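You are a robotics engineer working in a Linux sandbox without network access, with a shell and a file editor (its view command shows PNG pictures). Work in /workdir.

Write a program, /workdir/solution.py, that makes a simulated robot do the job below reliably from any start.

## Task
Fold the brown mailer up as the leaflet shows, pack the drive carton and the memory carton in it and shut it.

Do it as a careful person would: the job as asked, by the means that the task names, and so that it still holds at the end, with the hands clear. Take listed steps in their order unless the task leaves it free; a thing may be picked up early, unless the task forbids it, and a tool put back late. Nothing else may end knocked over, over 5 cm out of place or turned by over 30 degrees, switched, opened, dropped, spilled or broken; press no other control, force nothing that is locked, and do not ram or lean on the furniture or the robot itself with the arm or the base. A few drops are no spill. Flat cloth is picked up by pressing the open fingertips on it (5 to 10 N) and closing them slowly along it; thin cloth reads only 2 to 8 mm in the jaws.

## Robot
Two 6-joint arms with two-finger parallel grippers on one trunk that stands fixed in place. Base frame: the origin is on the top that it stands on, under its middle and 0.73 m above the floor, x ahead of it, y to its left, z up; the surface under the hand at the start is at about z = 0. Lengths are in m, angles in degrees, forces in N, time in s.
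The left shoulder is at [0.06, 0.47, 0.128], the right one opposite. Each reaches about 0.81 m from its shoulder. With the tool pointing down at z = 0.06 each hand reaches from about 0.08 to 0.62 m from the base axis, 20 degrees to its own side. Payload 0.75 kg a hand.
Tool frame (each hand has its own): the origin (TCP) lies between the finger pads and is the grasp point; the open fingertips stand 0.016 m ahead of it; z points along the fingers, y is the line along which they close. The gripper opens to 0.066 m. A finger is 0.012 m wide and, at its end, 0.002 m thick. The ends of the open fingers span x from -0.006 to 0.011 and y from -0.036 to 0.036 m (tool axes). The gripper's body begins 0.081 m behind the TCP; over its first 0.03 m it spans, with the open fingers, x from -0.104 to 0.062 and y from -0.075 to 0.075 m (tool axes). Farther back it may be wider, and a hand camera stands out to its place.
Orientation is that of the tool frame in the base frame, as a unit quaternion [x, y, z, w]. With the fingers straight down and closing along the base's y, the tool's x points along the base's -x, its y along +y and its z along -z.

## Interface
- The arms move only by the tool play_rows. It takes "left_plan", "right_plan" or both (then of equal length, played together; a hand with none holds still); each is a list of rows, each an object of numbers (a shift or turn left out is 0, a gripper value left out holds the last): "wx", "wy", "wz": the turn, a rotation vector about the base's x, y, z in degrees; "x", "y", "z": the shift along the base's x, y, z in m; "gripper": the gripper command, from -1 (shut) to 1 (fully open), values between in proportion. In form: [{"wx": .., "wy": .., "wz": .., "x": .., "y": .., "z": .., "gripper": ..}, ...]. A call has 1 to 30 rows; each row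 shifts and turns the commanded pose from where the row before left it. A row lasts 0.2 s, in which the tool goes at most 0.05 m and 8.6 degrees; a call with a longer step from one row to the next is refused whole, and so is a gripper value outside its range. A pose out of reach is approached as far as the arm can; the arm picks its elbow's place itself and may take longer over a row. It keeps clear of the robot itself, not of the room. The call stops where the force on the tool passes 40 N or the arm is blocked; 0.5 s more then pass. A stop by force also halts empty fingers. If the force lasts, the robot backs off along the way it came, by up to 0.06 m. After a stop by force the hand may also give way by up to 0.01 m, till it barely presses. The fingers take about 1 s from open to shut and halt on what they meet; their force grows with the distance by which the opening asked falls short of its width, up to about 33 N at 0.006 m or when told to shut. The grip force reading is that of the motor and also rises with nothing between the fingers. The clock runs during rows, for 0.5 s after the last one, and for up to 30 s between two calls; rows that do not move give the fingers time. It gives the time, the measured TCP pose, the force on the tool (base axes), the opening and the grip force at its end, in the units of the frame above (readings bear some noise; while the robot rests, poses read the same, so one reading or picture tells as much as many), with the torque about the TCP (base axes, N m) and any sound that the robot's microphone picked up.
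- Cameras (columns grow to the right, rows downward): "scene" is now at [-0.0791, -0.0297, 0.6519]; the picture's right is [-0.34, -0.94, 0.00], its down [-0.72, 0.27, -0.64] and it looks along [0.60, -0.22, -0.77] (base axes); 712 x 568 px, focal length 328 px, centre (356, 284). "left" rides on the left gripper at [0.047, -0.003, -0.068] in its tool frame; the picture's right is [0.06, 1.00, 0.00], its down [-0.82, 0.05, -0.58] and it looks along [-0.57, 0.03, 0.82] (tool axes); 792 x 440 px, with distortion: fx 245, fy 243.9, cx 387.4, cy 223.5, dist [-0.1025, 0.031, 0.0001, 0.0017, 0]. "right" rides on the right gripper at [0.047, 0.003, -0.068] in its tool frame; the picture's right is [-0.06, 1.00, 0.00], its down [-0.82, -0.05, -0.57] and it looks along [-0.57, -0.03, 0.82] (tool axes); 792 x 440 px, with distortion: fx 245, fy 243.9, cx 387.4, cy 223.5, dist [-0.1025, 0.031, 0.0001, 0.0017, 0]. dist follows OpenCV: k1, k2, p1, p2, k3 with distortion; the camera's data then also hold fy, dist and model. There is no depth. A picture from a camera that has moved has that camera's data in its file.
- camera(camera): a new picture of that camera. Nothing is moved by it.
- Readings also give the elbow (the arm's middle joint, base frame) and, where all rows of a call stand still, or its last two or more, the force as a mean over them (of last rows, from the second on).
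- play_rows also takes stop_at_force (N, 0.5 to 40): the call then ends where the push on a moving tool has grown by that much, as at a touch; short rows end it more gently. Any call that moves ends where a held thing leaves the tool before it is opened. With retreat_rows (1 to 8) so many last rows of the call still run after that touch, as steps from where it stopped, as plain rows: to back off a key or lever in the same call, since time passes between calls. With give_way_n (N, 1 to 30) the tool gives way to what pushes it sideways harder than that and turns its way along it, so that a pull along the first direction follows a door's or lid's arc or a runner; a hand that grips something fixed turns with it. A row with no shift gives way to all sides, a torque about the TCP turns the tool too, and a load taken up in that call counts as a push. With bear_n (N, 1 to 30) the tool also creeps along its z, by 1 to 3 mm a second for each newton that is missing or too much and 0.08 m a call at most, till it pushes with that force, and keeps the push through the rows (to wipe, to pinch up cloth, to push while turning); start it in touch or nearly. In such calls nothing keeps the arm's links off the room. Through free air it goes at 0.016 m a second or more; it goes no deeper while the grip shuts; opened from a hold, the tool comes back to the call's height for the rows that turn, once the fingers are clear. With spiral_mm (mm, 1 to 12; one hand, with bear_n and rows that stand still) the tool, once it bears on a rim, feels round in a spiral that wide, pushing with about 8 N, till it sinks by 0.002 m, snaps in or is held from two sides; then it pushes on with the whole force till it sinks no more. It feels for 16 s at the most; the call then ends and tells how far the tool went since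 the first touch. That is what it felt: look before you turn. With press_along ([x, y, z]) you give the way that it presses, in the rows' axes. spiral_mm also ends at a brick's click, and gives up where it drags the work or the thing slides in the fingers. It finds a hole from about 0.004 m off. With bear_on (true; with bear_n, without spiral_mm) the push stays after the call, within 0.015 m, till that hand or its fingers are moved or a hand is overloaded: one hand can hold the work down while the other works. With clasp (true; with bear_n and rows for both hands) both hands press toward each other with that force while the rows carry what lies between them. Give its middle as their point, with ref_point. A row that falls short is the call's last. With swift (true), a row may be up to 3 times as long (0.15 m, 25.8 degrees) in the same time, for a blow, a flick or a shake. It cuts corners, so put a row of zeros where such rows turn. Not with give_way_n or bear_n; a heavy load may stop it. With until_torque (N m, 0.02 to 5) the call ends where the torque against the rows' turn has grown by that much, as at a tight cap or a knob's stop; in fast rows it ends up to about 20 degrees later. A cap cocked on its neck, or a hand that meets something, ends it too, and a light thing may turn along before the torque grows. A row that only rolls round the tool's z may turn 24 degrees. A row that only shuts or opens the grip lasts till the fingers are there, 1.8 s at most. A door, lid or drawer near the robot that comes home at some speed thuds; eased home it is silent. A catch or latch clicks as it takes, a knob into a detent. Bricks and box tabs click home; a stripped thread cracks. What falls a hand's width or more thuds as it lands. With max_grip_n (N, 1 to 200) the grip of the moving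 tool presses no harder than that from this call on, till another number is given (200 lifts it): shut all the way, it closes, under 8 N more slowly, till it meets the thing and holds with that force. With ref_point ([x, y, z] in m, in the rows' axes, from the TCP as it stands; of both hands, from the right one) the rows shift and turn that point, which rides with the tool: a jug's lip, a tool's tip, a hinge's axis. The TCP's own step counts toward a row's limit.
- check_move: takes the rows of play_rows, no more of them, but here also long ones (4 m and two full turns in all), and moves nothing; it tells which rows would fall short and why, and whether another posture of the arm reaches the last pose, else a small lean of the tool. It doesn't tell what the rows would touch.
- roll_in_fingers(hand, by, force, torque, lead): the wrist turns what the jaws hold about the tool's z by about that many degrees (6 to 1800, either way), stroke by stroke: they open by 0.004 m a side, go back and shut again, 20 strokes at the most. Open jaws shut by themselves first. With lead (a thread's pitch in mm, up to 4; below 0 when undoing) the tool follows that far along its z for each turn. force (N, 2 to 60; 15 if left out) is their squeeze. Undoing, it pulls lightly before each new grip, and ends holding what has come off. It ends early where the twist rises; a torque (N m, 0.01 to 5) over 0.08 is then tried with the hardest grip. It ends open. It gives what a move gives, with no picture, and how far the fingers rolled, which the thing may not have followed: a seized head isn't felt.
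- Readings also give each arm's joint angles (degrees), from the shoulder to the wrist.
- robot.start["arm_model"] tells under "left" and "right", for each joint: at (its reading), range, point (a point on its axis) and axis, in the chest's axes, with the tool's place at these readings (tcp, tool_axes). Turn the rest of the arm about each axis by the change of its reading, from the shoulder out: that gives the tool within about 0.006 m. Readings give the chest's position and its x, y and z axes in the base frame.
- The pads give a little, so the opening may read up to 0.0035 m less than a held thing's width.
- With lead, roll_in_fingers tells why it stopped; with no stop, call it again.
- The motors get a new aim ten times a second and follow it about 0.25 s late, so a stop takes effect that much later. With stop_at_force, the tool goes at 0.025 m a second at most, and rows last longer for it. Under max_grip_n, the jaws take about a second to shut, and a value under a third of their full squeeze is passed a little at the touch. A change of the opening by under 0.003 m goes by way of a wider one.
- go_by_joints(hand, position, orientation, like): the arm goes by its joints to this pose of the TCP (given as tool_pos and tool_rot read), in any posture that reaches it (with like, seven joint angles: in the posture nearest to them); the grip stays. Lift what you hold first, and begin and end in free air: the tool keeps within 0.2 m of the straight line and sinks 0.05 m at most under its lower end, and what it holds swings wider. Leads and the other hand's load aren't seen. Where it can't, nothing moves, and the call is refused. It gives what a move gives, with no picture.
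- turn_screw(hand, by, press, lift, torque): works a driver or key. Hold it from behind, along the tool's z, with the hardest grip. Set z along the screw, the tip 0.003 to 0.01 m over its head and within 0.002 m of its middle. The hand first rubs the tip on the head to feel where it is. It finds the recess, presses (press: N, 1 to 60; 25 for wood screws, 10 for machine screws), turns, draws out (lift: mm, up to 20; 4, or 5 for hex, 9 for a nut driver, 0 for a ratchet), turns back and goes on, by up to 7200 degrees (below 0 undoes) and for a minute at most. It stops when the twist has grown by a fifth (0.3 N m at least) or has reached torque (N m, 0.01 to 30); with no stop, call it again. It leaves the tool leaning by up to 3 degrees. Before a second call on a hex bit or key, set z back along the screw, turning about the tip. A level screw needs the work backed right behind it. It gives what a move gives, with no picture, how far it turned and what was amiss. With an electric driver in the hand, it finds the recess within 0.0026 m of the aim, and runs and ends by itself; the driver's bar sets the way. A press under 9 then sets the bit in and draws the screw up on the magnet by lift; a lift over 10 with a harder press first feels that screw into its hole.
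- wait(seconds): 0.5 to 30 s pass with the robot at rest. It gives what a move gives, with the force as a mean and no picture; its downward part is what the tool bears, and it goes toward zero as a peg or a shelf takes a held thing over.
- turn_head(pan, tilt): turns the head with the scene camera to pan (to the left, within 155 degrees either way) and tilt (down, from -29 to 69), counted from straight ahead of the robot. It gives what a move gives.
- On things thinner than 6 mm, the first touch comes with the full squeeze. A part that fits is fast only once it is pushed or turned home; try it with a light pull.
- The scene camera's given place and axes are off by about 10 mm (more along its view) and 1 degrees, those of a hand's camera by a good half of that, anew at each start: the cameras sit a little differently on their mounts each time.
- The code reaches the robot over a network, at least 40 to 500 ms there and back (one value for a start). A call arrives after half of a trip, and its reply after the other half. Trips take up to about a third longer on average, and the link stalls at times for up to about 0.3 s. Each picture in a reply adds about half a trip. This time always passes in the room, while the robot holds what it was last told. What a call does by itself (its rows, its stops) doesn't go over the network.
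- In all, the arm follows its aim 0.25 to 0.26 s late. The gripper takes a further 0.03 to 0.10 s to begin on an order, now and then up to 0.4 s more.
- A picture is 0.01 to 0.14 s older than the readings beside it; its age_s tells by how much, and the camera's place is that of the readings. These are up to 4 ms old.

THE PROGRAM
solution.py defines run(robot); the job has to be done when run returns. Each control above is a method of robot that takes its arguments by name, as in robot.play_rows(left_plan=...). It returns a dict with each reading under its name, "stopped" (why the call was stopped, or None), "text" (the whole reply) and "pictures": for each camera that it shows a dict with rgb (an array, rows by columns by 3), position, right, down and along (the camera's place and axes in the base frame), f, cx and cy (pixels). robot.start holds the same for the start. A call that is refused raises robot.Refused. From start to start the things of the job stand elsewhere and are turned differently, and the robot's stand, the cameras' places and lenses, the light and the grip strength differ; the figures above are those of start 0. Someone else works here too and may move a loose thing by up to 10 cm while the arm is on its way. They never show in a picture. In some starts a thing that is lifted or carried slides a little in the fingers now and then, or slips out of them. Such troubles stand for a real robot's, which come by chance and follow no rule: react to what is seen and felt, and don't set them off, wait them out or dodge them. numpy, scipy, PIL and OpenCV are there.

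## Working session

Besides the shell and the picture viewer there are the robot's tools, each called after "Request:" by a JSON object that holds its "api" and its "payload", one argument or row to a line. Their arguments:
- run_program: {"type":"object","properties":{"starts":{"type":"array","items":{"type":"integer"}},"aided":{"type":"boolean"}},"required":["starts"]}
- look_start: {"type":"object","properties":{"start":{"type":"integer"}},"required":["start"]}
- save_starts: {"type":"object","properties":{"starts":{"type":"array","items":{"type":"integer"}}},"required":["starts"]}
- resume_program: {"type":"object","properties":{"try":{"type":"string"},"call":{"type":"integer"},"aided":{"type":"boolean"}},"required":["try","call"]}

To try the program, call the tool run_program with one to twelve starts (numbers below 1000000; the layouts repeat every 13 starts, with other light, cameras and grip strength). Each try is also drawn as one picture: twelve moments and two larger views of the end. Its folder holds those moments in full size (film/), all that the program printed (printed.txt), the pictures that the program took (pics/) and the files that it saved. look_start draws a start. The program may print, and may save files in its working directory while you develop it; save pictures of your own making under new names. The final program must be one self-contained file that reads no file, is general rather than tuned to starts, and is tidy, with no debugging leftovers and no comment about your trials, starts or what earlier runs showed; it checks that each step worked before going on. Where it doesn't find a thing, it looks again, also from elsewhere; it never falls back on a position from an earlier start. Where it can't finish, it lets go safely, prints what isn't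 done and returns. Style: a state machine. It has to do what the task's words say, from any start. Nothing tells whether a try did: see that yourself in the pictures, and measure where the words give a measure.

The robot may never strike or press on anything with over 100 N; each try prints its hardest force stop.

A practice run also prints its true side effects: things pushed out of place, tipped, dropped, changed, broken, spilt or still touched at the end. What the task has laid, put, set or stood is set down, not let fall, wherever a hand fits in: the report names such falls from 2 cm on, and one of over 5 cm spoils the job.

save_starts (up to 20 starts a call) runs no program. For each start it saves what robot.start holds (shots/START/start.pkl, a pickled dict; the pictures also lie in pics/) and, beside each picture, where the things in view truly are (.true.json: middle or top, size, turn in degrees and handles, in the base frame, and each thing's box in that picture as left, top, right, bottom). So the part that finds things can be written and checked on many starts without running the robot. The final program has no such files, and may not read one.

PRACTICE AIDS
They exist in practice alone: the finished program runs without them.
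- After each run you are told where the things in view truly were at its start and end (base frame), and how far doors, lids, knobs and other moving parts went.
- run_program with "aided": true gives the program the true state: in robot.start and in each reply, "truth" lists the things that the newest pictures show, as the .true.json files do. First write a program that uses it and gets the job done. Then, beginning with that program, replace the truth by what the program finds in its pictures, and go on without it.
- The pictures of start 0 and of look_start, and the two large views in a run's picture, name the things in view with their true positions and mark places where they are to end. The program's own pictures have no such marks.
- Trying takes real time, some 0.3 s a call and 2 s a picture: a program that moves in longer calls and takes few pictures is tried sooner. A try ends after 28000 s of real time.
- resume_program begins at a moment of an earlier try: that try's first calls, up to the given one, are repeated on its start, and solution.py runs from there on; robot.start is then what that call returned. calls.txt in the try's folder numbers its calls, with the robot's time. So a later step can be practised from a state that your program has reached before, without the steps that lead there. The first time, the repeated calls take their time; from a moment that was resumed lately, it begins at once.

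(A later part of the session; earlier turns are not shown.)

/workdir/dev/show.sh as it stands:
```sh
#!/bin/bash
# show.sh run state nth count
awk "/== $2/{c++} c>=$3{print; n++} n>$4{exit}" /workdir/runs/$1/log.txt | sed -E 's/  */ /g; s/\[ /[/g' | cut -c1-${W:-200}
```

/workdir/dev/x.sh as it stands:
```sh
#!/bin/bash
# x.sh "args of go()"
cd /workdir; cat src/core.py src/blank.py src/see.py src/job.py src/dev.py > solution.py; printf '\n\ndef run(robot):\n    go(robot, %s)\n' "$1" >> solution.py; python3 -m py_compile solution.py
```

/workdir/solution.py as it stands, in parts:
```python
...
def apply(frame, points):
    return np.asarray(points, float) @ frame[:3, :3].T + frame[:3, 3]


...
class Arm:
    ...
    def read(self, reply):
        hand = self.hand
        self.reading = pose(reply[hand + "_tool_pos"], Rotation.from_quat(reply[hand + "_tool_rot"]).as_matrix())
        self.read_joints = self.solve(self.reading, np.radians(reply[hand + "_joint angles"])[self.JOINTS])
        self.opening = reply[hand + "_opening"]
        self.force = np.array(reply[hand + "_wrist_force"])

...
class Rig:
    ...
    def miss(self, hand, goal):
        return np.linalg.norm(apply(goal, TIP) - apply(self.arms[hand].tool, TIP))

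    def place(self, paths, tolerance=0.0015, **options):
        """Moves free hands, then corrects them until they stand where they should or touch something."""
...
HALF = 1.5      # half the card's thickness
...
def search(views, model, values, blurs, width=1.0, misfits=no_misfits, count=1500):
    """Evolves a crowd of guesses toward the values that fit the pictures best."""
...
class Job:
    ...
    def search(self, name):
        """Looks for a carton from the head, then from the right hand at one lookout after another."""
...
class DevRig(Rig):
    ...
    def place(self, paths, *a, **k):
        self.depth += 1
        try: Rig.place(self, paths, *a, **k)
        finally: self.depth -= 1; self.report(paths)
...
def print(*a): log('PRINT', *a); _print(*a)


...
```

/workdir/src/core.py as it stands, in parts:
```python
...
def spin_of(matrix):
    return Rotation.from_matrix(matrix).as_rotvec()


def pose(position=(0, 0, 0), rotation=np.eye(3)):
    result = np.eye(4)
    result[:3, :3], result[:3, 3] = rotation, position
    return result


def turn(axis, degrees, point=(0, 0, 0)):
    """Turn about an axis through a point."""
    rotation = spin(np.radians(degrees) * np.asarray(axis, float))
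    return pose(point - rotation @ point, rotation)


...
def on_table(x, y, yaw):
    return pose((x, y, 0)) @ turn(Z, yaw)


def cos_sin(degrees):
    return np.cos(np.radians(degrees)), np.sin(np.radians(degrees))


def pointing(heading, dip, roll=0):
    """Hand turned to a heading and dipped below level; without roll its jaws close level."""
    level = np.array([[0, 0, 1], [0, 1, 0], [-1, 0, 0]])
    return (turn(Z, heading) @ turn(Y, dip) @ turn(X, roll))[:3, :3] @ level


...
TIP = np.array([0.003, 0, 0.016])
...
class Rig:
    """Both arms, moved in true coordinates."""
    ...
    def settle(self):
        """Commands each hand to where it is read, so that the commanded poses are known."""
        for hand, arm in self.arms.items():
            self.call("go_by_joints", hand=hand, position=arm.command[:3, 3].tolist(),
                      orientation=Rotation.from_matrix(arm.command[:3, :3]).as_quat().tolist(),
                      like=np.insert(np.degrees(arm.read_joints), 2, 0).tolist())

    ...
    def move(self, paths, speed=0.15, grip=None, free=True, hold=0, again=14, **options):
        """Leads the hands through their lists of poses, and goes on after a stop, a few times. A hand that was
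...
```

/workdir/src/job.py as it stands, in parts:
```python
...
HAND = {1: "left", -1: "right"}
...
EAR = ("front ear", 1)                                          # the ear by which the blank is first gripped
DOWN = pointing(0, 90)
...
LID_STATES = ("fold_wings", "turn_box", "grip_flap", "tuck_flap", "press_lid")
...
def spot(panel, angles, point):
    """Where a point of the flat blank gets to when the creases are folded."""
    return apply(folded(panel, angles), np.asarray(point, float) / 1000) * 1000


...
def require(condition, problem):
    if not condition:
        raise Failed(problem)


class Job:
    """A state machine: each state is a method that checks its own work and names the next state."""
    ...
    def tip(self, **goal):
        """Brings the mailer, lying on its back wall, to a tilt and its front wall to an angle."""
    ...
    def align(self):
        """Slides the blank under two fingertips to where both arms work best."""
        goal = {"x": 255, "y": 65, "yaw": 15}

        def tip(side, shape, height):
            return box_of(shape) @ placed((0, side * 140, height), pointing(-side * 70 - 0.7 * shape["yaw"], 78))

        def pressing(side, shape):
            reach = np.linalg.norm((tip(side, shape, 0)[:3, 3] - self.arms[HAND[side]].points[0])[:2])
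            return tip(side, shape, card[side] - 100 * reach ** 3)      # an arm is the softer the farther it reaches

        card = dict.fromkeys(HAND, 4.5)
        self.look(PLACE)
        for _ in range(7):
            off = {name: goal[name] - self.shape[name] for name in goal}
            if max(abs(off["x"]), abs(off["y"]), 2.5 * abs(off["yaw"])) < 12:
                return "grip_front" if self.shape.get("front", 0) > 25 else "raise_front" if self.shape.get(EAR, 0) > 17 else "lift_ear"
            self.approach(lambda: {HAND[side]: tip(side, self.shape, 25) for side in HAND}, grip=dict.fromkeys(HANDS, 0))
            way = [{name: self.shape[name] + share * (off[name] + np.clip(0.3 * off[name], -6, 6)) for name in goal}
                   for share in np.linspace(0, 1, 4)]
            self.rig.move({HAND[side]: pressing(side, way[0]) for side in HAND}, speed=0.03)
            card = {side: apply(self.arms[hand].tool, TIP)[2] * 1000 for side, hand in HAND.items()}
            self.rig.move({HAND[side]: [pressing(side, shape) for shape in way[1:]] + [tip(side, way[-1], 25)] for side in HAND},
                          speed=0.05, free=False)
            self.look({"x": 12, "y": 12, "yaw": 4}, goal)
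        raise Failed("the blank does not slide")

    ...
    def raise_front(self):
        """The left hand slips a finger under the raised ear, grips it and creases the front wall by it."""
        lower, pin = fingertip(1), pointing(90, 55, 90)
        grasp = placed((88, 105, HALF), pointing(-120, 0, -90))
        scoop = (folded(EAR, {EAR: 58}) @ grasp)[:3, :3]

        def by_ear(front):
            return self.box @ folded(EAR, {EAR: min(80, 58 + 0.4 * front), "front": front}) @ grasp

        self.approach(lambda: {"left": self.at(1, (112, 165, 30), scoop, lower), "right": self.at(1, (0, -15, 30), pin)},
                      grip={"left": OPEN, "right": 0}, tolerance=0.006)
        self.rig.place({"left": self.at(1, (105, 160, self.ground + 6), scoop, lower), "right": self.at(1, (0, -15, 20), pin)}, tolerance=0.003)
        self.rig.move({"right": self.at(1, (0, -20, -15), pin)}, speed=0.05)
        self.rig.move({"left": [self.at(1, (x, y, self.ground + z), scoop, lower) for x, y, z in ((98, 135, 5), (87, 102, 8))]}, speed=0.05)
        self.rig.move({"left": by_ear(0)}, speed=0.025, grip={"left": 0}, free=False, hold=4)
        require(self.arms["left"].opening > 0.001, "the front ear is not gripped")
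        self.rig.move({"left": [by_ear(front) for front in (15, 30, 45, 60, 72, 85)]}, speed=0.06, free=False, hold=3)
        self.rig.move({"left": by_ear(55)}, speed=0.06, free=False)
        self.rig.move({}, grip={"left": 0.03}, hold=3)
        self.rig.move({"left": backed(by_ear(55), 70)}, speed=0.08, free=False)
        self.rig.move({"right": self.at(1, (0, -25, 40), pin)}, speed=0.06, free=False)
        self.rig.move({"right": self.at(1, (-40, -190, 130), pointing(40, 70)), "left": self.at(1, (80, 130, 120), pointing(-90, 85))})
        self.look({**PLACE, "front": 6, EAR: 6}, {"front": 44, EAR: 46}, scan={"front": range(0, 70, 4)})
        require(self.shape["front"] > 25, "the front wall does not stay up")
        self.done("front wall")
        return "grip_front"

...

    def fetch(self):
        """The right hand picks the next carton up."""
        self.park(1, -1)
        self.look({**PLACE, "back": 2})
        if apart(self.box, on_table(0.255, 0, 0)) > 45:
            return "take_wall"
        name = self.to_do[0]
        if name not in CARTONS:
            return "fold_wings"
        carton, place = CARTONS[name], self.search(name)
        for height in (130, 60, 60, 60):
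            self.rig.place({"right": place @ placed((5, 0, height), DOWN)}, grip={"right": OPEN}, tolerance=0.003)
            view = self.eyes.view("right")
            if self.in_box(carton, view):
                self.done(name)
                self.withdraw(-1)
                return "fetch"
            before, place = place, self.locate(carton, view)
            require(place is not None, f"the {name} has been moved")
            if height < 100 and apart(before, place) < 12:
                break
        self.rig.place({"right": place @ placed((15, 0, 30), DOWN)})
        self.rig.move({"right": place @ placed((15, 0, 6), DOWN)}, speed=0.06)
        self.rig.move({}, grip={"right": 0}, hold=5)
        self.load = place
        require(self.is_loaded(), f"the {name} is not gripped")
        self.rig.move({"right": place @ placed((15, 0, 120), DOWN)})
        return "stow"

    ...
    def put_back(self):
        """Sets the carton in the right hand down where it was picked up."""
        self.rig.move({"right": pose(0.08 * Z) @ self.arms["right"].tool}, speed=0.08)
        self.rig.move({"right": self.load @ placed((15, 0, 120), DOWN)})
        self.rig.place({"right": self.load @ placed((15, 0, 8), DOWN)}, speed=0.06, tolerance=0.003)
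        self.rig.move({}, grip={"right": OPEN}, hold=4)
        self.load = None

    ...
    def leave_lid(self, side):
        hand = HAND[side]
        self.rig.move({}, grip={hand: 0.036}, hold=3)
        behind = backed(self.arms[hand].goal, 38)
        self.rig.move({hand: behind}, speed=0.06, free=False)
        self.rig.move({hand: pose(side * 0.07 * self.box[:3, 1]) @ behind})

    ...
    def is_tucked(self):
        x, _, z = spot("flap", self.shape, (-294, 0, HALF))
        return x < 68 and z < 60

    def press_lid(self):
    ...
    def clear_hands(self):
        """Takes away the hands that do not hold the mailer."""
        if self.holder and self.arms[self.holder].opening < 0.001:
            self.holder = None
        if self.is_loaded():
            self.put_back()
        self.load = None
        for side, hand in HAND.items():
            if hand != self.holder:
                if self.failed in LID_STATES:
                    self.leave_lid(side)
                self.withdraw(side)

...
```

View /workdir/pics/a.png

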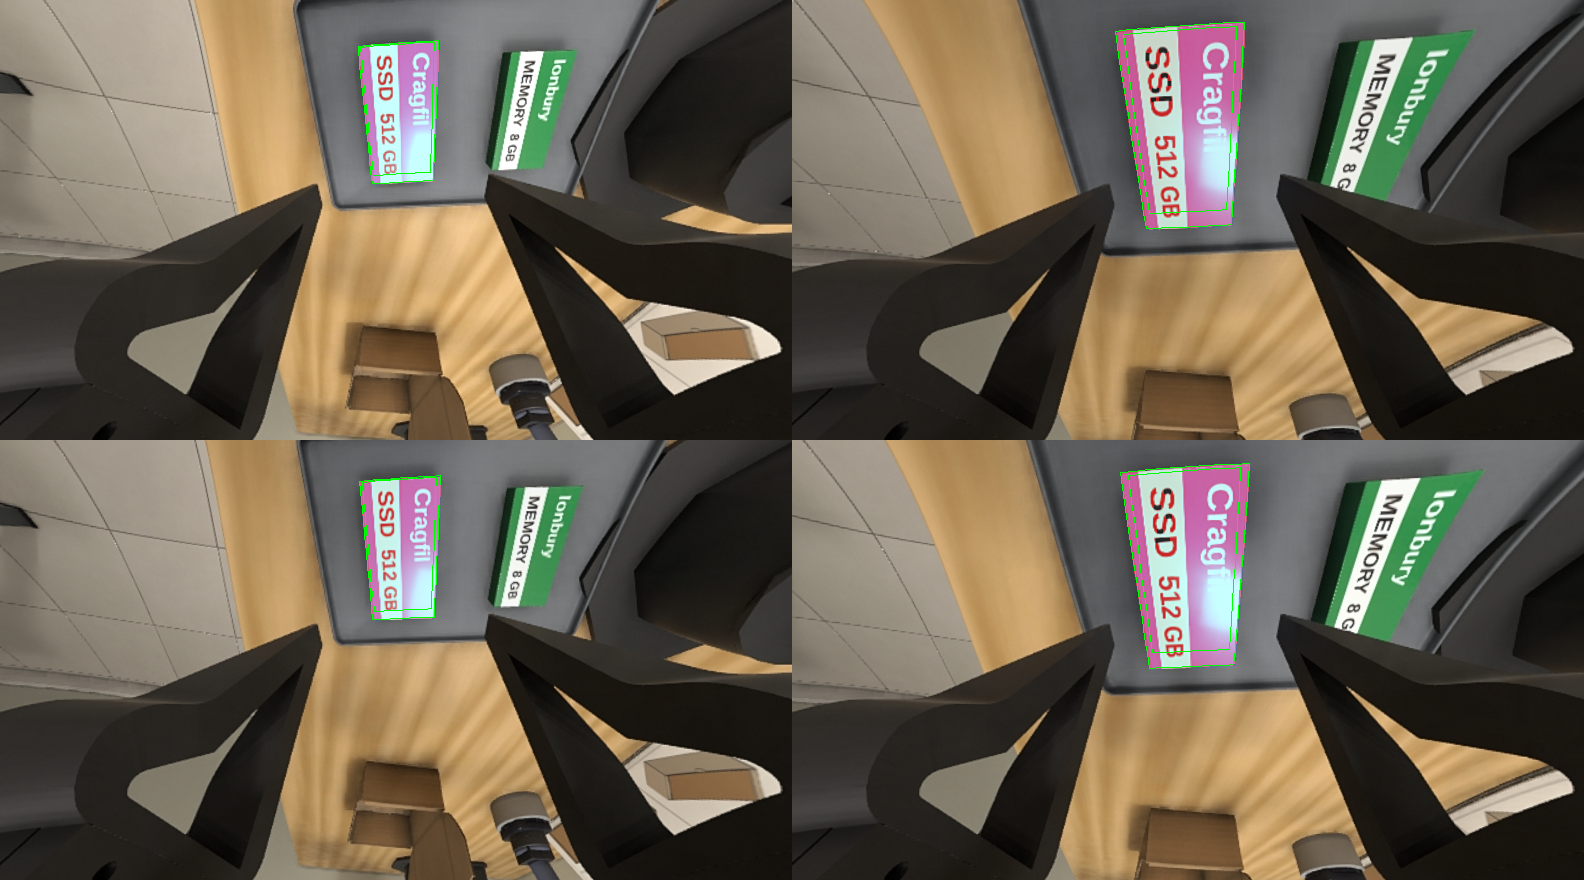

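```bash
cd /workdir && cat src/core.py > solution.py && cat >> solution.py <<'E'

def placed(position, rotation, point=TIP):
    return pose(np.asarray(position, float) / 1000 - rotation @ point, rotation)

def run(robot):
    rig = Rig(robot); rig.settle(); arm = rig.arms['right']
    rig.move({'right': placed((280, -380, 150), pointing(60, 90))})
    f = open('log.txt', 'w'); print(np.degrees(arm.range).round().tolist(), file=f)
    def test(goal):
        rows = []; last = arm.command
        for g in (pose((0, 0, .12)) @ goal, goal):
            rows.append(dict(zip(("x", "y", "z", "wx", "wy", "wz"), map(float, np.r_[g[:3, 3] - last[:3, 3], np.degrees(spin_of(g[:3, :3] @ last[:3, :3].T))])))); last = g
        t = robot.check_move(right_plan=rows)['text']
        m = re.search(r'short by ([\d.]+)', t)
        return ('%.0f%s' % (1e3 * float(m[1]), 'B' if 'body' in t else '?')) if m else 'ok'
    for x in (218, 228, 238, 248):
        P = on_table(x / 1e3, -.441, 103)
        for off in (15, 30):
            print(x, off, [(lean, roll, test(P @ placed((off, 0, 10), turn(X, roll)[:3, :3] @ pointing(0, 90 + lean)))) for lean in (0, 12, 24) for roll in ((0, 6, 12) if x == 218 else (0,))], file=f, flush=True)
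    P = on_table(.218, -.441, 103)
    print('yaw', [(y, test(P @ placed((15, 0, 10), pointing(y, 90)))) for y in (-90, -45, -30, -15, 15, 30)], file=f)
    print('flip', [(l, test(P @ placed((15, 0, 10), pointing(-179, 90 - l)))) for l in (0, 15, 30, 45)], file=f)
    for ang in (-30, 0, 30, 60, 90):
        print('ring', ang, [(r, test(on_table(.06 + r / 1e3 * cos_sin(ang)[0], -.47 + r / 1e3 * cos_sin(ang)[1], ang + (90 if ang < 40 else -90)) @ placed((0, 0, 10), pointing(0, 90)))) for r in (150, 165, 180, 195)], file=f)
        print('ring radial', ang, [(r, test(on_table(.06 + r / 1e3 * cos_sin(ang)[0], -.47 + r / 1e3 * cos_sin(ang)[1], ang) @ placed((0, 0, 10), pointing(0, 90)))) for r in (135, 150, 165, 180)], file=f)
E
grep -nE 'fetch|carton' runs/093_start19/log.txt | sed -E 's/  */ /g' | cut -c1-150 | head -40
```

```text
170:197 == fetch clock 448
171:198 mv fetch+2 L[ 32 286 190] e[3 0 0] F[ 0 -2 -7] o54.7 R[ 36 -284 192] e[1 0 2] F[10 8 3] o54.5
172:199 look fetch+3 fit 1.25 (253 -1 y-0.5 t0 l0 r0) err [0 0 0] [0 0 0]
173:202 mv fetch+11 R[ -5 -410 133] e[ 0 -2 -1] F[-8 -2 -2] o66.0
174:204 mv fetch+11 R[ -6 -412 65] e[-1 -1 1] F[-3 1 6] o66.0
175:206 mv fetch+21 R[ 5 -411 34] e[-1 0 0] F[1 0 7] o66.0
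176:207 mv fetch+22 R[ 5 -410 11] e[-1 0 1] F[-1 1 8] o66.0
177:208 mv fetch+23 R[ 5 -410 10] e[-1 0 0] F[ 0 0 11] o52.1
178:209 mv fetch+26 R[ 12 -410 125] e[6 1 1] F[ 5 1 -8] o52.1
182:215 carton dri [ 3 28 80 0 5]
189:222 carton dri [-5 30 12 -1 0]
192:224 == fetch clock 492
193:225 mv fetch+2 L[ 35 286 180] e[ -4 2 -10] F[1 1 6] o54.7 R[ 35 -285 192] e[-2 1 2] F[9 9 3] o60.1
194:226 look fetch+3 fit 1.29 (249 1 y0.3 t0 l0 r0) err [ 0 -1 0] [0 0 0]
195:228 mv fetch+11 R[ -2 -307 136] e[ 1 -1 2] F[0 0 6] o66.0
196:230 mv fetch+11 R[ -7 -313 64] e[-2 -1 0] F[0 1 7] o66.0
197:PRINT fetch: the memory carton has been moved
205:236 == fetch clock 507
206:237 mv fetch+2 L[ 35 285 184] e[-2 1 -6] F[-1 -2 3] o54.7 R[ 36 -286 190] e[2 0 0] F[-2 -2 -6] o66.0
207:238 look fetch+3 fit 1.28 (249 1 y0.3 t0 l0 r0) err [ 0 -1 0] [0 0 0]
208:243 mv fetch+11 R[ -20 -364 138] e[2 1 4] F[ 3 0 -8] o66.0
209:248 mv fetch+11 R[ -20 -368 66] e[3 0 2] F[-7 -5 -3] o66.0
210:253 mv fetch+21 R[ -10 -367 37] e[3 2 3] F[-6 -3 -1] o66.0
211:254 mv fetch+22 R[ -17 -372 9] e[-4 -3 -1] F[0 1 8] o66.0
212:255 mv fetch+23 R[ -17 -373 8] e[-4 -3 -2] F[ 0 -1 10] o43.9
213:256 mv fetch+26 R[ -7 -366 125] e[6 4 1] F[ 3 3 -8] o43.9
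217:261 carton mem [ 5 -34 88 -1 0]
224:267 carton mem [ -4 -35 12 0 0]
227:269 == fetch clock 552
228:270 mv fetch+2 L[ 41 281 197] e[ 4 -3 7] F[ 1 -1 -5] o54.7 R[ 32 -284 192] e[-2 2 2] F[10 9 3] o52.2
229:271 look fetch+3 fit 1.29 (249 1 y0.3 t0 l0 r0) err [ 0 -1 0] [0 0 0]
238:282 carton mem [ -5 -35 12 -1 0]
255:300 carton mem [ -3 -35 13 1 1]
259:305 carton dri [-4 32 13 0 1]
262:308 carton dri [-6 31 12 0 0]
265:311 carton dri [-4 30 13 -1 1]
266:311 carton mem [ -2 -36 12 0 1]
275:323 carton mem [ -4 -37 12 0 0]
```

Request:
{"api": "run_program", "payload": {
  "starts": [15],
  "aided": true
}}

```text
start 15: the program ran to its end; ended at 23 s after 89 calls; force stops 0; side effects: none; picture: runs/094_start15/film.png
truly, at the start (base frame, m): brown mailer middle [0.324, 0.054, 0.002], turned 74.0 degrees; drive carton middle [0.316, -0.419, 0.013], turned 103.0 degrees; brown mailer inside top [0.32, 0.056, 0.003], turned 74.0 degrees; memory carton middle [0.218, -0.441, 0.013], turned 103.0 degrees; order tray middle [0.267, -0.43, 0.006], turned 103.0 degrees; brown mailer right inner wall middle [0.378, 0.246, 0.002], turned to 0.0 degrees (shut 90.0, open 0.0); brown mailer right wall top middle [0.369, 0.213, 0.002], turned to 0.0 degrees (shut 90.0, open 0.0); brown mailer right outer wall middle [0.359, 0.18, 0.002], turned to -0.0 degrees (shut 90.0, open 0.0); brown mailer right back ear middle [0.271, 0.195, 0.002], turned to 0.0 degrees (shut 90.0, open 0.0); brown mailer left inner wall middle [0.269, -0.137, 0.002], turned to 0.0 degrees (shut 90.0, open 0.0); brown mailer right front ear middle [0.443, 0.147, 0.002], turned to -0.0 degrees (shut 90.0, open 0.0); brown mailer left wall top middle [0.279, -0.104, 0.002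], turned to 0.0 degrees (shut 90.0, open 0.0); brown mailer right lid wing middle [0.181, 0.21, 0.002], turned to 0.0 degrees (shut 90.0, open 0.0); brown mailer left front ear middle [0.376, -0.086, 0.002], turned to -0.0 degrees (shut 90.0, open 0.0)
truly, at the end (base frame, m): brown mailer middle [0.324, 0.054, 0.002], turned 74.0 degrees; drive carton middle [0.316, -0.419, 0.013], turned 103.0 degrees; brown mailer inside top [0.32, 0.056, 0.003], turned 74.0 degrees; memory carton middle [0.218, -0.441, 0.013], turned 103.0 degrees; order tray middle [0.267, -0.43, 0.006], turned 103.0 degrees; brown mailer left inner wall middle [0.269, -0.137, 0.002], turned to 0.0 degrees (shut 90.0, open 0.0); brown mailer left wall top middle [0.279, -0.104, 0.002], turned to 0.0 degrees (shut 90.0, open 0.0); brown mailer left outer wall middle [0.288, -0.071, 0.002], turned to -0.0 degrees (shut 90.0, open 0.0); brown mailer left front ear middle [0.376, -0.086, 0.002], turned to -0.0 degrees (shut 90.0, open 0.0); brown mailer right inner wall middle [0.378, 0.246, 0.002], turned to 0.0 degrees (shut 90.0, open 0.0); brown mailer left back ear middle [0.205, -0.038, 0.002], turned to 0.0 degrees (shut 90.0, open 0.0); brown mailer right wall top middle [0.369, 0.213, 0.002], turned to 0.0 degrees (shut 90.0, open 0.0); brown mailer right outer wall middle [0.359, 0.18, 0.002], turned to -0.0 degrees (shut 90.0, open 0.0); brown mailer right back ear middle [0.271, 0.195, 0.002], turned to 0.0 degrees (shut 90.0, open 0.0); brown mailer left lid wing middle [0.12, -0.002, 0.002], turned to 0.0 degrees (shut 90.0, open 0.0); brown mailer right front ear middle [0.443, 0.147, 0.002], turned to -0.0 degrees (shut 90.0, open 0.0)
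truly, parts that move: brown mailer right inner wall turns from 90 (shut) to 0 (open) degrees: 0 at the start, 0 to 0 on the way, 0 at the end; brown mailer right wall top turns from 90 (shut) to 0 (open) degrees: 0 at the start, 0 to 0 on the way, 0 at the end; brown mailer right outer wall turns from 90 (shut) to 0 (open) degrees: -0 at the start, -0 to -0 on the way, -0 at the end; brown mailer right back ear turns from 90 (shut) to 0 (open) degrees: 0 at the start, 0 to 0 on the way, 0 at the end; brown mailer left inner wall turns from 90 (shut) to 0 (open) degrees: 0 at the start, 0 to 0 on the way, 0 at the end; brown mailer right front ear turns from 90 (shut) to 0 (open) degrees: -0 at the start, -0 to -0 on the way, -0 at the end; brown mailer left wall top turns from 90 (shut) to 0 (open) degrees: 0 at the start, 0 to 0 on the way, 0 at the end; brown mailer right lid wing turns from 90 (shut) to 0 (open) degrees: 0 at the start, 0 to 0 on the way, 0 at the end
```

```bash
cd /workdir && cat runs/094_start15/log.txt; ls runs/093_start19/pics | grep png | tr '\n' ' ' | sed 's/.*\(2[0-9][0-9]_scene.*\)/\1/' | cut -c1-50; grep camera runs/093_start19/calls.txt | awk '{print $1}' > /tmp/c; ls runs/093_start19/pics/*.png | grep -v 000_ | paste /tmp/c - | awk '$1>=226 && $1<=250'
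```

```text
[[-174.0, 174.0], [-103.0, 69.0], [3.0, 177.0], [-174.0, 174.0], [-104.0, 125.0], [-174.0, 174.0]]
218 15 [(0, 0, '46B'), (0, 6, '36B'), (0, 12, 'ok'), (12, 0, '50B'), (12, 6, '38B'), (12, 12, 'ok'), (24, 0, '52B'), (24, 6, '39B'), (24, 12, 'ok')]
218 30 [(0, 0, '47B'), (0, 6, '36B'), (0, 12, 'ok'), (12, 0, '47B'), (12, 6, '34B'), (12, 12, 'ok'), (24, 0, '46B'), (24, 6, '33B'), (24, 12, 'ok')]
228 15 [(0, 0, '25B'), (12, 0, '27B'), (24, 0, '25B')]
228 30 [(0, 0, '24B'), (12, 0, '25B'), (24, 0, '24B')]
238 15 [(0, 0, 'ok'), (12, 0, 'ok'), (24, 0, 'ok')]
238 30 [(0, 0, 'ok'), (12, 0, 'ok'), (24, 0, 'ok')]
248 15 [(0, 0, 'ok'), (12, 0, 'ok'), (24, 0, 'ok')]
248 30 [(0, 0, 'ok'), (12, 0, 'ok'), (24, 0, 'ok')]
yaw [(-90, 'ok'), (-45, '29B'), (-30, '45B'), (-15, '51B'), (15, '51B'), (30, '45B')]
flip [(0, '45B'), (15, '47B'), (30, '51B'), (45, '55B')]
ring -30 [(150, '80B'), (165, '54B'), (180, 'ok'), (195, 'ok')]
ring radial -30 [(135, 'ok'), (150, 'ok'), (165, 'ok'), (180, 'ok')]
ring 0 [(150, '62B'), (165, '32B'), (180, 'ok'), (195, 'ok')]
ring radial 0 [(135, '9B'), (150, 'ok'), (165, 'ok'), (180, 'ok')]
ring 30 [(150, '77B'), (165, '46B'), (180, 'ok'), (195, 'ok')]
ring radial 30 [(135, 'ok'), (150, 'ok'), (165, 'ok'), (180, 'ok')]
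ring 60 [(150, '65B'), (165, '33B'), (180, 'ok'), (195, 'ok')]
ring radial 60 [(135, 'ok'), (150, 'ok'), (165, 'ok'), (180, 'ok')]
ring 90 [(150, '68B'), (165, '35B'), (180, 'ok'), (195, 'ok')]
ring radial 90 [(135, 'ok'), (150, 'ok'), (165, 'ok'), (180, 'ok')]
299_scene.png 304_scene.png 309_scene.png 315_scen
226	runs/093_start19/pics/252_scene.png
227	runs/093_start19/pics/253_scene.png
229	runs/093_start19/pics/255_right.png
231	runs/093_start19/pics/257_right.png
236	runs/093_start19/pics/262_scene.png
238	runs/093_start19/pics/264_scene.png
239	runs/093_start19/pics/265_scene.png
244	runs/093_start19/pics/270_right.png
249	runs/093_start19/pics/275_right.png
```

```bash
cd /workdir && W=200 dev/show.sh 093_start20 fold_wings 1 62 | grep -v carton
```

```text
327 == fold_wings clock 673
328 look fold_wings+5 fit 1.28 (259 -5 y0.2 t0 l0 r0) err [2 0 0] [0 0 0]
330 mv fold_wings+6 L[-64 124 184] e[1 -1 0] F[-3 12 -6] o39.8 R[-64 -126 181] e[1 -1 -3] F[1 0 6] o39.7
331 look fold_wings+6 fit 1.27 (258 -5 y0.2 t0 l0 r0) err [2 0 0] [0 0 0]
332 mv fold_wings+8 L[-64 118 140] e[-1 0 0] F[2 -2 6] o39.8 R[-65 -119 140] e[-1 -1 0] F[2 1 6] o39.7
333 mv fold_wings+9 L[-65 117 138] e[-1 0 -1] F[1 -2 8] o2.1/30 R[-65 -119 138] e[-1 -1 -1] F[1 2 11] o2.1/30
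334 mv fold_wings+12 L[-43 84 142] e[-1 -1 0] F[-5 19 -5] o2.1/30 R[-39 -87 143] e[3 -2 1] F[-6 -19 -5] o2.1/30
335 mv fold_wings+14 L[14 85 93] e[-1 -1 1] F[-17 20 2] o2.1/30 R[16 -88 89] e[1 -2 -2] F[-14 -22 1] o2.1/29
336 look fold_wings+16 fit 1.21 (231 -3 y0.4 t0 l0 r0) err [3 1 -1] [0 1 -1] l.w=91/88 r.w=90/88
336 == turn_box clock 694
337 mv leave_lid+2 L[16 87 91] e[0 -2 -1] F[-7 9 1] o36.0
338 mv leave_lid+4 L[47 85 109] e[-2 -4 -2] F[-19 16 -1] o36.0
339 mv leave_lid+5 L[49 159 109] e[0 0 -2] F[18 -14 -3] o36.0
340 mv turn_box+4 R[-8 -76 88] e[-5 -1 -4] r[-2 0 0] F[12 11 -2] o2.1/30
341 mv turn_box+5 L[42 191 173] e[2 1 3] F[6 -1 -5] o36.0
342 look turn_box+6 fit 1.28 (238 10 y-19.3 t0 l0 r0) err [1 1 0] [0 0 0] Lid=48/54 l.w=88/88
342 == grip_flap clock 706
344 mv grip_flap+3 L[63 104 157] e[1 1 1] F[-10 1 6] o49.8
348 mv grip_flap+5 L[62 72 155] e[-1 -1 -1] F[4 -3 3] o49.8
349 mv grip_flap+6 L[62 73 155] e[0 0 -1] F[4 0 3] o2.0/30
350 mv leave_lid+2 R[18 -90 88] e[-2 -3 -3] r[-3 -1 -1] F[-4 -6 1] o35.9
351 mv leave_lid+4 R[50 -88 109] e[-3 0 -2] r[-2 -1 0] F[-9 -13 0] o35.9
352 mv leave_lid+5 R[51 -158 109] e[-1 0 -3] r[-1 0 0] F[8 13 -4] o35.9
353 mv grip_flap+12 L[52 73 168] e[0 0 -1] F[-4 1 -6] o1.9/30
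354 look grip_flap+13 fit 1.27 (249 3 y-19.8 t0 l0 r0) err [3 1 -1] [0 1 0] Lid=44/50
354 == tuck_flap clock 726
358 mv tuck_flap+3 R[-44 0 97] e[0 0 -1] F[2 -2 -6] o0.2
360 true (248 -1 y-21.2 t1 l0 r0) Lid=42
361 mv tuck_flap+4 R[-37 3 92] e[-4 3 4] F[-4 2 8] o0.2
363 true (253 -3 y-21.2 t0 l0 r0) Flap=4
364 mv tuck_flap+5 L[44 76 104] e[2 3 -5] F[-11 6 -1] o3.5/30
366 true (247 -1 y-15.7 t1 l0 r0) Lid=54 Flap=95
367 mv tuck_flap+14 L[53 69 88] e[2 -4 17] F[-13 8 14] o6.4/30 R[-27 5 88] e[0 5 12] F[3 -8 9] o0.2
369 true (235 -2 y-13.9 t3 l-1 r0) Lid=61 Flap=97
370 mv tuck_flap+17 L[41 71 95] e[-4 -2 -7] F[18 -4 -9] o4.2/30 R[-37 3 86] e[-5 3 0] F[-3 14 -2] o0.2
372 true (233 -5 y-11.5 t1 l-1 r0) Lid=58
373 mv tuck_flap+14 L[51 73 78] e[0 0 7] F[-11 3 0] o5.9/30 R[-26 4 83] e[0 4 7] F[2 -4 10] o0.2
375 true (221 3 y-11.5 t3 l1 r3) Lid=70 Flap=100
376 mv tuck_flap+17 L[43 74 102] e[-2 1 1] F[16 -2 -8] o5.1/30 R[-35 5 90] e[-3 5 5] F[0 0 -5] o0.2
378 true (214 5 y-11.0 t3 l1 r2) Lid=56
379 mv tuck_flap+14 L[52 72 80] e[1 -1 9] F[-13 4 1] o7.0/30 R[-27 5 87] e[0 5 11] F[0 2 12] o0.2
381 true (202 12 y-13.3 t4 l3 r3) Lid=70
382 mv tuck_flap+17 L[46 73 102] e[1 0 1] F[16 -3 -8] o6.3/30 R[-35 7 92] e[-3 7 6] F[1 -1 -6] o0.2
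384 true (199 13 y-13.3 t4 l3 r3) Lid=59
385 mv tuck_flap+18 L[59 73 77] e[2 0 5] F[5 1 5] o9.5/1 R[-28 4 79] e[-3 4 7] F[-1 1 10] o0.2
387 true (201 5 y-13.3 t0 l0 r0) Lid=69 Flap=78
388 mv tuck_flap+19 L[50 111 99] e[-1 -2 6] F[13 -5 -6] o9.5/0
390 true (201 6 y-12.1 t0 l0 r0) Flap=59
391 mv tuck_flap+20 R[-28 5 76] e[-3 5 9] F[-2 1 13] o0.2
393 true (201 6 y-12.1 t0 l0 r0) Lid=75
394 mv look_at_lid+2 L[96 129 135] e[1 -6 0] F[3 1 -6] o65.9
```

```bash
cd /workdir && for s in 13 14 17 19 21 22 25 29; do echo "## $s"; W=150 dev/show.sh 093_start$s tuck_flap 1 30 | grep -v carton | grep -A1 -E 'tuck_flap\+(5|14) ' | grep -v '^--' | paste - - | sed -E 's/[0-9]+ (mv|true) //g; s/ t-?0 l-?0 r-?0//'; done
```

```text
## 13
tuck_flap+5 L[42 80 101] e[0 7 -7] F[-12 4 -1] o3.3/34	(236 10 y-17.5) Lid=52 Flap=99
tuck_flap+14 L[50 74 71] e[-2 1 0] F[-14 3 -1] o4.0/33 R[-28 1 82] e[-1 1 6] F[-1 1 10] o0.1	(222 14 y-15.7 t1 l0 r0) Lid=67 Flap=102
## 14
tuck_flap+5 L[45 76 107] e[3 3 -2] F[-13 3 0] o3.5/23	(244 0 y-20.4) Lid=50 Flap=99
tuck_flap+14 L[50 73 72] e[-2 0 1] F[-12 3 1] o4.3/22 R[-28 -1 80] e[-1 -1 4] F[-1 2 11] o0.0	(232 2 y-17.4) Lid=68 Flap=102
## 17
tuck_flap+5 L[42 79 102] e[0 6 -6] F[-11 3 0] o3.1/33	(238 13 y-17.5) Lid=52 Flap=99
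tuck_flap+14 L[50 75 73] e[-1 2 2] F[-14 6 0] o3.6/33 R[-28 -2 81] e[-1 -2 5] F[0 -2 12] o0.0	(225 19 y-16.3 t1 l0 r1) Lid=67 Flap=101
## 19
tuck_flap+5 L[47 79 107] e[5 6 -2] F[-9 3 -1] o3.1/33	(246 1 y-17.4 t1 l-1 r0) Lid=52 Flap=98
tuck_flap+14 L[50 73 71] e[-1 0 0] F[-11 3 -1] o3.9/33 R[-30 -2 78] e[-3 -2 2] F[-1 -4 9] o0.0	(235 3 y-14.5 t0 l0 r1) Lid=70 Flap=101
## 21
tuck_flap+5 L[42 79 103] e[0 6 -6] F[-9 4 -1] o3.7/24	(249 6 y-16.8) Lid=52 Flap=98
tuck_flap+14 L[50 75 71] e[-1 2 0] F[-12 5 0] o4.7/24 R[-28 1 81] e[-1 1 5] F[0 -2 11] o0.0	(237 11 y-14.5) Lid=69 Flap=101
## 22
tuck_flap+5 L[41 79 104] e[-2 6 -5] F[-9 1 -1] o4.2/21	(236 12 y-15.7) Flap=100
tuck_flap+14 L[50 72 72] e[-1 -1 1] F[-12 2 0] o5.3/21 R[-29 -1 83] e[-2 -1 7] F[-1 3 9] o0.1	(222 14 y-13.9) Lid=65 Flap=102
## 25
tuck_flap+5 L[43 79 104] e[1 6 -4] F[-12 5 0] o3.4/30	(246 11 y-15.7) Lid=52 Flap=97
tuck_flap+14 L[49 73 72] e[-2 0 1] F[-14 5 -1] o4.6/29 R[-29 -1 80] e[-2 -1 4] F[-1 0 12] o0.0	(234 13 y-13.3 t1 l0 r1) Lid=69 Flap=100
## 29
tuck_flap+5 L[46 77 104] e[4 4 -5] F[-12 3 -1] o2.5/32	(253 2 y-19.3 t1 l-1 r0) Lid=52 Flap=100
tuck_flap+14 L[49 74 72] e[-2 1 1] F[-13 3 0] o3.1/32 R[-29 1 85] e[-3 1 9] F[-2 2 11] o0.1	(238 7 y-17.5 t2 l0 r0) Lid=68 Flap=102
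```

```bash
cd /workdir && cp src/job.py dev/job_093.py && python3 - <<'E'
s=open('src/job.py').read()
def rep(a,b,n=1):
    global s
    assert s.count(a)==n,(a,s.count(a)); s=s.replace(a,b)
rep('''        x, _, z = spot("flap", self.shape, (-294, 0, HALF))
        return x < 68 and z < 60
''','''        """Outside the box the flap would spring back much farther."""
        return self.shape["flap"] > 70 and self.shape["back"] + self.shape["lid"] > 151
''')
rep('''                if self.failed in LID_STATES:
                    self.leave_lid(side)''','''                if self.failed in LID_STATES and 0.001 < self.arms[hand].opening < 0.02:
                    self.leave_lid(side)''')
rep('''        self.rig.move({"left": by_ear(0)}, speed=0.025, grip={"left": 0}, free=False, hold=4)
''','''        self.rig.move({"left": by_ear(0)}, speed=0.015, grip={"left": [0.012]}, free=False, hold=1)
        self.rig.move({}, grip={"left": 0}, hold=4)
''')
rep('''            if max(abs(off["x"]), abs(off["y"]), 2.5 * abs(off["yaw"])) < 12:
                return "grip_front" if self.shape.get("front", 0) > 25 else "raise_front" if self.shape.get(EAR, 0) > 17 else "lift_ear"
''','''            if max(abs(off["x"]), abs(off["y"]), 2.5 * abs(off["yaw"])) < 12:
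                self.rig.move({HAND[side]: tip(side, self.shape, 110) for side in HAND})
                return "grip_front" if self.shape.get("front", 0) > 25 else "raise_front" if self.shape.get(EAR, 0) > 17 else "lift_ear"
''')
rep('''    def fetch(self):''','''    def over_carton(self, place, height):
        """The right hand's pose over a carton. Near the arm's own base it leans away from that."""
        x, y, _ = apply(np.linalg.inv(place), self.arms["right"].points[0]) * 1000
        lack = 145 + 42 * abs(y) / np.hypot(x, y) - np.hypot(x, y)
        return place @ placed((15, 0, height), turn(X, np.sign(y) * np.clip(0.6 * lack, 0, 15))[:3, :3] @ DOWN)

    def fetch(self):''')
rep('''place @ placed((5, 0, height), DOWN)}, grip''','''self.over_carton(place, height)}, grip''')
rep('''        self.rig.place({"right": place @ placed((15, 0, 30), DOWN)})
        self.rig.move({"right": place @ placed((15, 0, 6), DOWN)}, speed=0.06)
        self.rig.move({}, grip={"right": 0}, hold=5)
''','''        self.rig.place({"right": self.over_carton(place, 34)})
        self.rig.move({"right": self.over_carton(place, 6)}, speed=0.03)
        require(self.rig.miss("right", self.over_carton(place, 6)) < 0.008, f"a finger has met the {name}")
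        self.rig.move({}, grip={"right": 0}, hold=5)
''')
rep('''        self.rig.move({"right": place @ placed((15, 0, 120), DOWN)})
        return "stow"''','''        self.rig.move({"right": self.over_carton(place, 120)})
        return "stow"''')
rep('''        self.rig.move({"right": self.load @ placed((15, 0, 120), DOWN)})
        self.rig.place({"right": self.load @ placed((15, 0, 8), DOWN)}, speed''','''        self.rig.move({"right": self.over_carton(self.load, 120)})
        self.rig.place({"right": self.over_carton(self.load, 8)}, speed''')
open('src/job.py','w').write(s)
E
dev/x.sh ""; GAP=.015 python3 dev/dry.py | grep -E 'fetch|align|front|PRINT|rror'; python3 - <<'E'
import sys; sys.path.insert(0,'/workdir')
import os; os.chdir('/tmp/dry')
import solution as S, numpy as np, types
j=types.SimpleNamespace(arms={'right':types.SimpleNamespace(points=[np.array([.06,-.47,.1])])})
print(S.Job.over_carton(j,S.on_table(.218,-.441,103),6)[:3,2]*100)
E
```

```text
37 WARN grip_front+8 l.cam/l.fe
38 WARN grip_front+9 l.cam/l.fe
39 WARN grip_front+11 l.cam/l.fe
143 WARN fetch+11 right elbow 526
144 WARN fetch+11 right elbow 521
148 WARN fetch+27 right elbow 524
PRINT The mailer is folded, packed and shut.
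[-25.2  -5.8 -96.6]
```

```bash
cd /workdir && sed -i 's/for height in (130, 60, 60, 60):/for height in (130, 70, 70, 70):/' src/job.py && dev/x.sh ""
```

```text
(no output)
```

Request:
{"api": "run_program", "payload": {
  "starts": [28,31,32,33,36,37,38,39,40,41],
  "aided": true
}}

```text
start 28: the program ran to its end; ended at 729 s after 335 calls; force stops 0; side effects: none; picture: runs/095_start28/film.png
truly, at the start (base frame, m): brown mailer middle [0.324, 0.054, 0.002], turned 74.0 degrees; drive carton middle [0.316, -0.419, 0.013], turned 103.0 degrees; brown mailer inside top [0.32, 0.056, 0.003], turned 74.0 degrees; memory carton middle [0.218, -0.441, 0.013], turned 103.0 degrees; brown mailer left outer wall middle [0.288, -0.071, 0.002], turned to -0.0 degrees (shut 90.0, open 0.0); brown mailer back wall middle [0.236, 0.079, 0.002], turned to -0.0 degrees (shut 90.0, open 0.0); brown mailer left back ear middle [0.205, -0.038, 0.002], turned to 0.0 degrees (shut 90.0, open 0.0); brown mailer left wall top middle [0.279, -0.104, 0.002], turned to 0.0 degrees (shut 90.0, open 0.0); brown mailer front wall middle [0.41, 0.03, 0.002], turned to 0.0 degrees (shut 90.0, open 0.0); brown mailer left front ear middle [0.376, -0.086, 0.002], turned to -0.0 degrees (shut 90.0, open 0.0); brown mailer left inner wall middle [0.269, -0.137, 0.002], turned to 0.0 degrees (shut 90.0, open 0.0); brown mailer lid middle [0.151, 0.104, 0.002], turned to -0.0 degrees (shut 90.0, open 0.0); brown mailer left lid wing middle [0.12, -0.002, 0.002], turned to 0.0 degrees (shut 90.0, open 0.0); brown mailer right outer wall middle [0.359, 0.18, 0.002], turned to -0.0 degrees (shut 90.0, open 0.0); brown mailer right back ear middle [0.271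, 0.195, 0.002], turned to 0.0 degrees (shut 90.0, open 0.0); brown mailer right front ear middle [0.443, 0.147, 0.002], turned to -0.0 degrees (shut 90.0, open 0.0)
truly, at the end (base frame, m): brown mailer middle [0.238, 0.017, 0.002], turned 76.0 degrees; brown mailer right wall top middle [0.261, 0.109, 0.065], turned to 80.1 degrees (shut 90.0, open 0.0); brown mailer right outer wall middle [0.262, 0.113, 0.033], turned to 89.6 degrees (shut 90.0, open 0.0); order tray middle [0.26, -0.432, 0.006], turned 103.0 degrees; brown mailer right inner wall middle [0.26, 0.106, 0.035], turned to 99.1 degrees (shut 90.0, open 0.0); brown mailer right front ear middle [0.297, 0.1, 0.035], turned to 89.8 degrees (shut 90.0, open 0.0); brown mailer left wall top middle [0.215, -0.075, 0.065], turned to 81.0 degrees (shut 90.0, open 0.0); brown mailer left front ear middle [0.25, -0.084, 0.035], turned to 89.9 degrees (shut 90.0, open 0.0); brown mailer left outer wall middle [0.214, -0.079, 0.033], turned to 89.6 degrees (shut 90.0, open 0.0); brown mailer left inner wall middle [0.216, -0.072, 0.035], turned to 98.2 degrees (shut 90.0, open 0.0); brown mailer left lid wing middle [0.213, -0.067, 0.039], turned to 89.0 degrees (shut 90.0, open 0.0); brown mailer lid middle [0.234, 0.018, 0.062], turned to 94.4 degrees (shut 90.0, open 0.0); brown mailer back wall middle [0.18, 0.032, 0.033], turned to 87.9 degrees (shut 90.0, open 0.0); brown mailer tuck flap middle [0.291, 0.004, 0.032], turned to 84.6 degrees (shut 90.0, open 0.0); brown mailer front wall middle [0.299, 0.002, 0.033], turned to 83.3 degrees (shut 90.0, open 0.0)
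truly, parts that move: brown mailer left outer wall turns from 90 (shut) to 0 (open) degrees: -0 at the start, -0.2 to 90.4 on the way, 89.6 at the end; brown mailer back wall turns from 90 (shut) to 0 (open) degrees: -0 at the start, -0.1 to 127.5 on the way, 87.9 at the end; brown mailer left back ear turns from 90 (shut) to 0 (open) degrees: 0 at the start, 0 to 147.3 on the way, 89.5 at the end; brown mailer left wall top turns from 90 (shut) to 0 (open) degrees: 0 at the start, 0 to 98.4 on the way, 81 at the end; brown mailer front wall turns from 90 (shut) to 0 (open) degrees: 0 at the start, 0 to 89.6 on the way, 83.3 at the end; brown mailer left front ear turns from 90 (shut) to 0 (open) degrees: -0 at the start, -0 to 164.2 on the way, 89.9 at the end; brown mailer left inner wall turns from 90 (shut) to 0 (open) degrees: 0 at the start, 0 to 109.4 on the way, 98.2 at the end; brown mailer lid turns from 90 (shut) to 0 (open) degrees: -0 at the start, -3.8 to 94.5 on the way, 94.4 at the end
fetch: a hand does not get where it should: right hand out of reach, approached as far as the arm can: row 1 (row 1: the arm would meet the robot's body; short by 0.011 m and 1.0 degrees)
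The mailer is folded, packed and shut.

start 31: the program ran to its end; ended at 636 s after 291 calls; force stops 0; side effects: none; picture: runs/095_start31/film.png
truly, at the start (base frame, m): brown mailer middle [0.293, 0.042, 0.002], turned 109.0 degrees; drive carton middle [0.312, -0.38, 0.013], turned 166.0 degrees; brown mailer inside top [0.289, 0.041, 0.003], turned 109.0 degrees; memory carton middle [0.288, -0.477, 0.013], turned 166.0 degrees; brown mailer back wall middle [0.207, 0.013, 0.002], turned to -0.0 degrees (shut 90.0, open 0.0); brown mailer left outer wall middle [0.334, -0.081, 0.002], turned to -0.0 degrees (shut 90.0, open 0.0); brown mailer left back ear middle [0.247, -0.101, 0.002], turned to 0.0 degrees (shut 90.0, open 0.0); brown mailer left wall top middle [0.345, -0.114, 0.002], turned to 0.0 degrees (shut 90.0, open 0.0); brown mailer front wall middle [0.378, 0.071, 0.002], turned to 0.0 degrees (shut 90.0, open 0.0); brown mailer left front ear middle [0.416, -0.044, 0.002], turned to -0.0 degrees (shut 90.0, open 0.0); brown mailer left inner wall middle [0.356, -0.146, 0.002], turned to 0.0 degrees (shut 90.0, open 0.0); brown mailer lid middle [0.122, -0.015, 0.002], turned to -0.0 degrees (shut 90.0, open 0.0); brown mailer left lid wing middle [0.157, -0.12, 0.002], turned to 0.0 degrees (shut 90.0, open 0.0); brown mailer right outer wall middle [0.251, 0.166, 0.002], turned to -0.0 degrees (shut 90.0, open 0.0); brown mailer right back ear middle [0.169, 0.129, 0.002], turned to 0.0 degrees (shut 90.0, open 0.0); brown mailer right front ear middle [0.338, 0.186, 0.002], turned to -0.0 degrees (shut 90.0, open 0.0)
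truly, at the end (base frame, m): brown mailer middle [0.235, 0.002, 0.002], turned 76.0 degrees; brown mailer right wall top middle [0.258, 0.095, 0.065], turned to 80.2 degrees (shut 90.0, open 0.0); brown mailer left wall top middle [0.213, -0.09, 0.065], turned to 81.0 degrees (shut 90.0, open 0.0); brown mailer right outer wall middle [0.259, 0.098, 0.033], turned to 89.6 degrees (shut 90.0, open 0.0); order tray middle [0.3, -0.429, 0.006], turned 166.0 degrees; brown mailer left front ear middle [0.248, -0.099, 0.035], turned to 89.9 degrees (shut 90.0, open 0.0); brown mailer right inner wall middle [0.257, 0.091, 0.035], turned to 99.1 degrees (shut 90.0, open 0.0); brown mailer right front ear middle [0.293, 0.086, 0.035], turned to 89.8 degrees (shut 90.0, open 0.0); brown mailer left outer wall middle [0.212, -0.093, 0.033], turned to 89.6 degrees (shut 90.0, open 0.0); brown mailer left inner wall middle [0.214, -0.086, 0.035], turned to 98.3 degrees (shut 90.0, open 0.0); brown mailer lid middle [0.232, 0.003, 0.062], turned to 94.2 degrees (shut 90.0, open 0.0); brown mailer front wall middle [0.296, -0.013, 0.033], turned to 83.3 degrees (shut 90.0, open 0.0); brown mailer tuck flap middle [0.289, -0.011, 0.032], turned to 84.8 degrees (shut 90.0, open 0.0); brown mailer back wall middle [0.177, 0.017, 0.033], turned to 88.1 degrees (shut 90.0, open 0.0)
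truly, parts that move: brown mailer back wall turns from 90 (shut) to 0 (open) degrees: -0 at the start, -0 to 126.9 on the way, 88.1 at the end; brown mailer left outer wall turns from 90 (shut) to 0 (open) degrees: -0 at the start, -1.9 to 90.4 on the way, 89.6 at the end; brown mailer left back ear turns from 90 (shut) to 0 (open) degrees: 0 at the start, 0 to 149.4 on the way, 89.5 at the end; brown mailer left wall top turns from 90 (shut) to 0 (open) degrees: 0 at the start, 0 to 98.8 on the way, 81 at the end; brown mailer front wall turns from 90 (shut) to 0 (open) degrees: 0 at the start, 0 to 89.1 on the way, 83.3 at the end; brown mailer left front ear turns from 90 (shut) to 0 (open) degrees: -0 at the start, -0 to 164.6 on the way, 89.9 at the end; brown mailer left inner wall turns from 90 (shut) to 0 (open) degrees: 0 at the start, -0.1 to 109.1 on the way, 98.3 at the end; brown mailer lid turns from 90 (shut) to 0 (open) degrees: -0 at the start, -3.7 to 94.3 on the way, 94.2 at the end
The mailer is folded, packed and shut.

start 32: the program ran to its end; ended at 890 s after 362 calls; force stops 0; side effects: none; picture: runs/095_start32/film.png
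truly, at the start (base frame, m): brown mailer middle [0.252, 0.035, 0.002], turned 128.0 degrees; drive carton middle [0.239, -0.41, 0.013], turned 0.0 degrees; brown mailer inside top [0.249, 0.033, 0.003], turned 128.0 degrees; memory carton middle [0.238, -0.31, 0.013], turned 0.0 degrees; order tray middle [0.239, -0.36, 0.006], turned 0.0 degrees; brown mailer left inner wall middle [0.376, -0.121, 0.002], turned to 0.0 degrees (shut 90.0, open 0.0); brown mailer right front ear middle [0.247, 0.186, 0.002], turned to -0.0 degrees (shut 90.0, open 0.0); brown mailer left lid wing middle [0.18, -0.163, 0.002], turned to 0.0 degrees (shut 90.0, open 0.0); brown mailer left back ear middle [0.258, -0.115, 0.002], turned to 0.0 degrees (shut 90.0, open 0.0); brown mailer left wall top middle [0.355, -0.094, 0.002], turned to 0.0 degrees (shut 90.0, open 0.0); brown mailer left outer wall middle [0.333, -0.067, 0.002], turned to -0.0 degrees (shut 90.0, open 0.0)
truly, at the end (base frame, m): brown mailer middle [0.225, 0.015, 0.002], turned 78.0 degrees; brown mailer right wall top middle [0.245, 0.108, 0.065], turned to 79.4 degrees (shut 90.0, open 0.0); order tray middle [0.238, -0.36, 0.006], turned 0.0 degrees; brown mailer right outer wall middle [0.246, 0.111, 0.033], turned to 89.6 degrees (shut 90.0, open 0.0); brown mailer right inner wall middle [0.245, 0.104, 0.035], turned to 99.8 degrees (shut 90.0, open 0.0); brown mailer right front ear middle [0.281, 0.1, 0.035], turned to 89.7 degrees (shut 90.0, open 0.0); brown mailer left wall top middle [0.205, -0.078, 0.065], turned to 81.1 degrees (shut 90.0, open 0.0); brown mailer left front ear middle [0.241, -0.086, 0.035], turned to 89.8 degrees (shut 90.0, open 0.0); brown mailer left outer wall middle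 [0.204, -0.081, 0.033], turned to 89.6 degrees (shut 90.0, open 0.0); brown mailer left inner wall middle [0.206, -0.074, 0.035], turned to 98.1 degrees (shut 90.0, open 0.0); brown mailer lid middle [0.22, 0.016, 0.062], turned to 96.1 degrees (shut 90.0, open 0.0); brown mailer back wall middle [0.166, 0.028, 0.033], turned to 86.2 degrees (shut 90.0, open 0.0); brown mailer tuck flap middle [0.278, 0.004, 0.032], turned to 82.8 degrees (shut 90.0, open 0.0); brown mailer front wall middle [0.286, 0.002, 0.033], turned to 83.3 degrees (shut 90.0, open 0.0)
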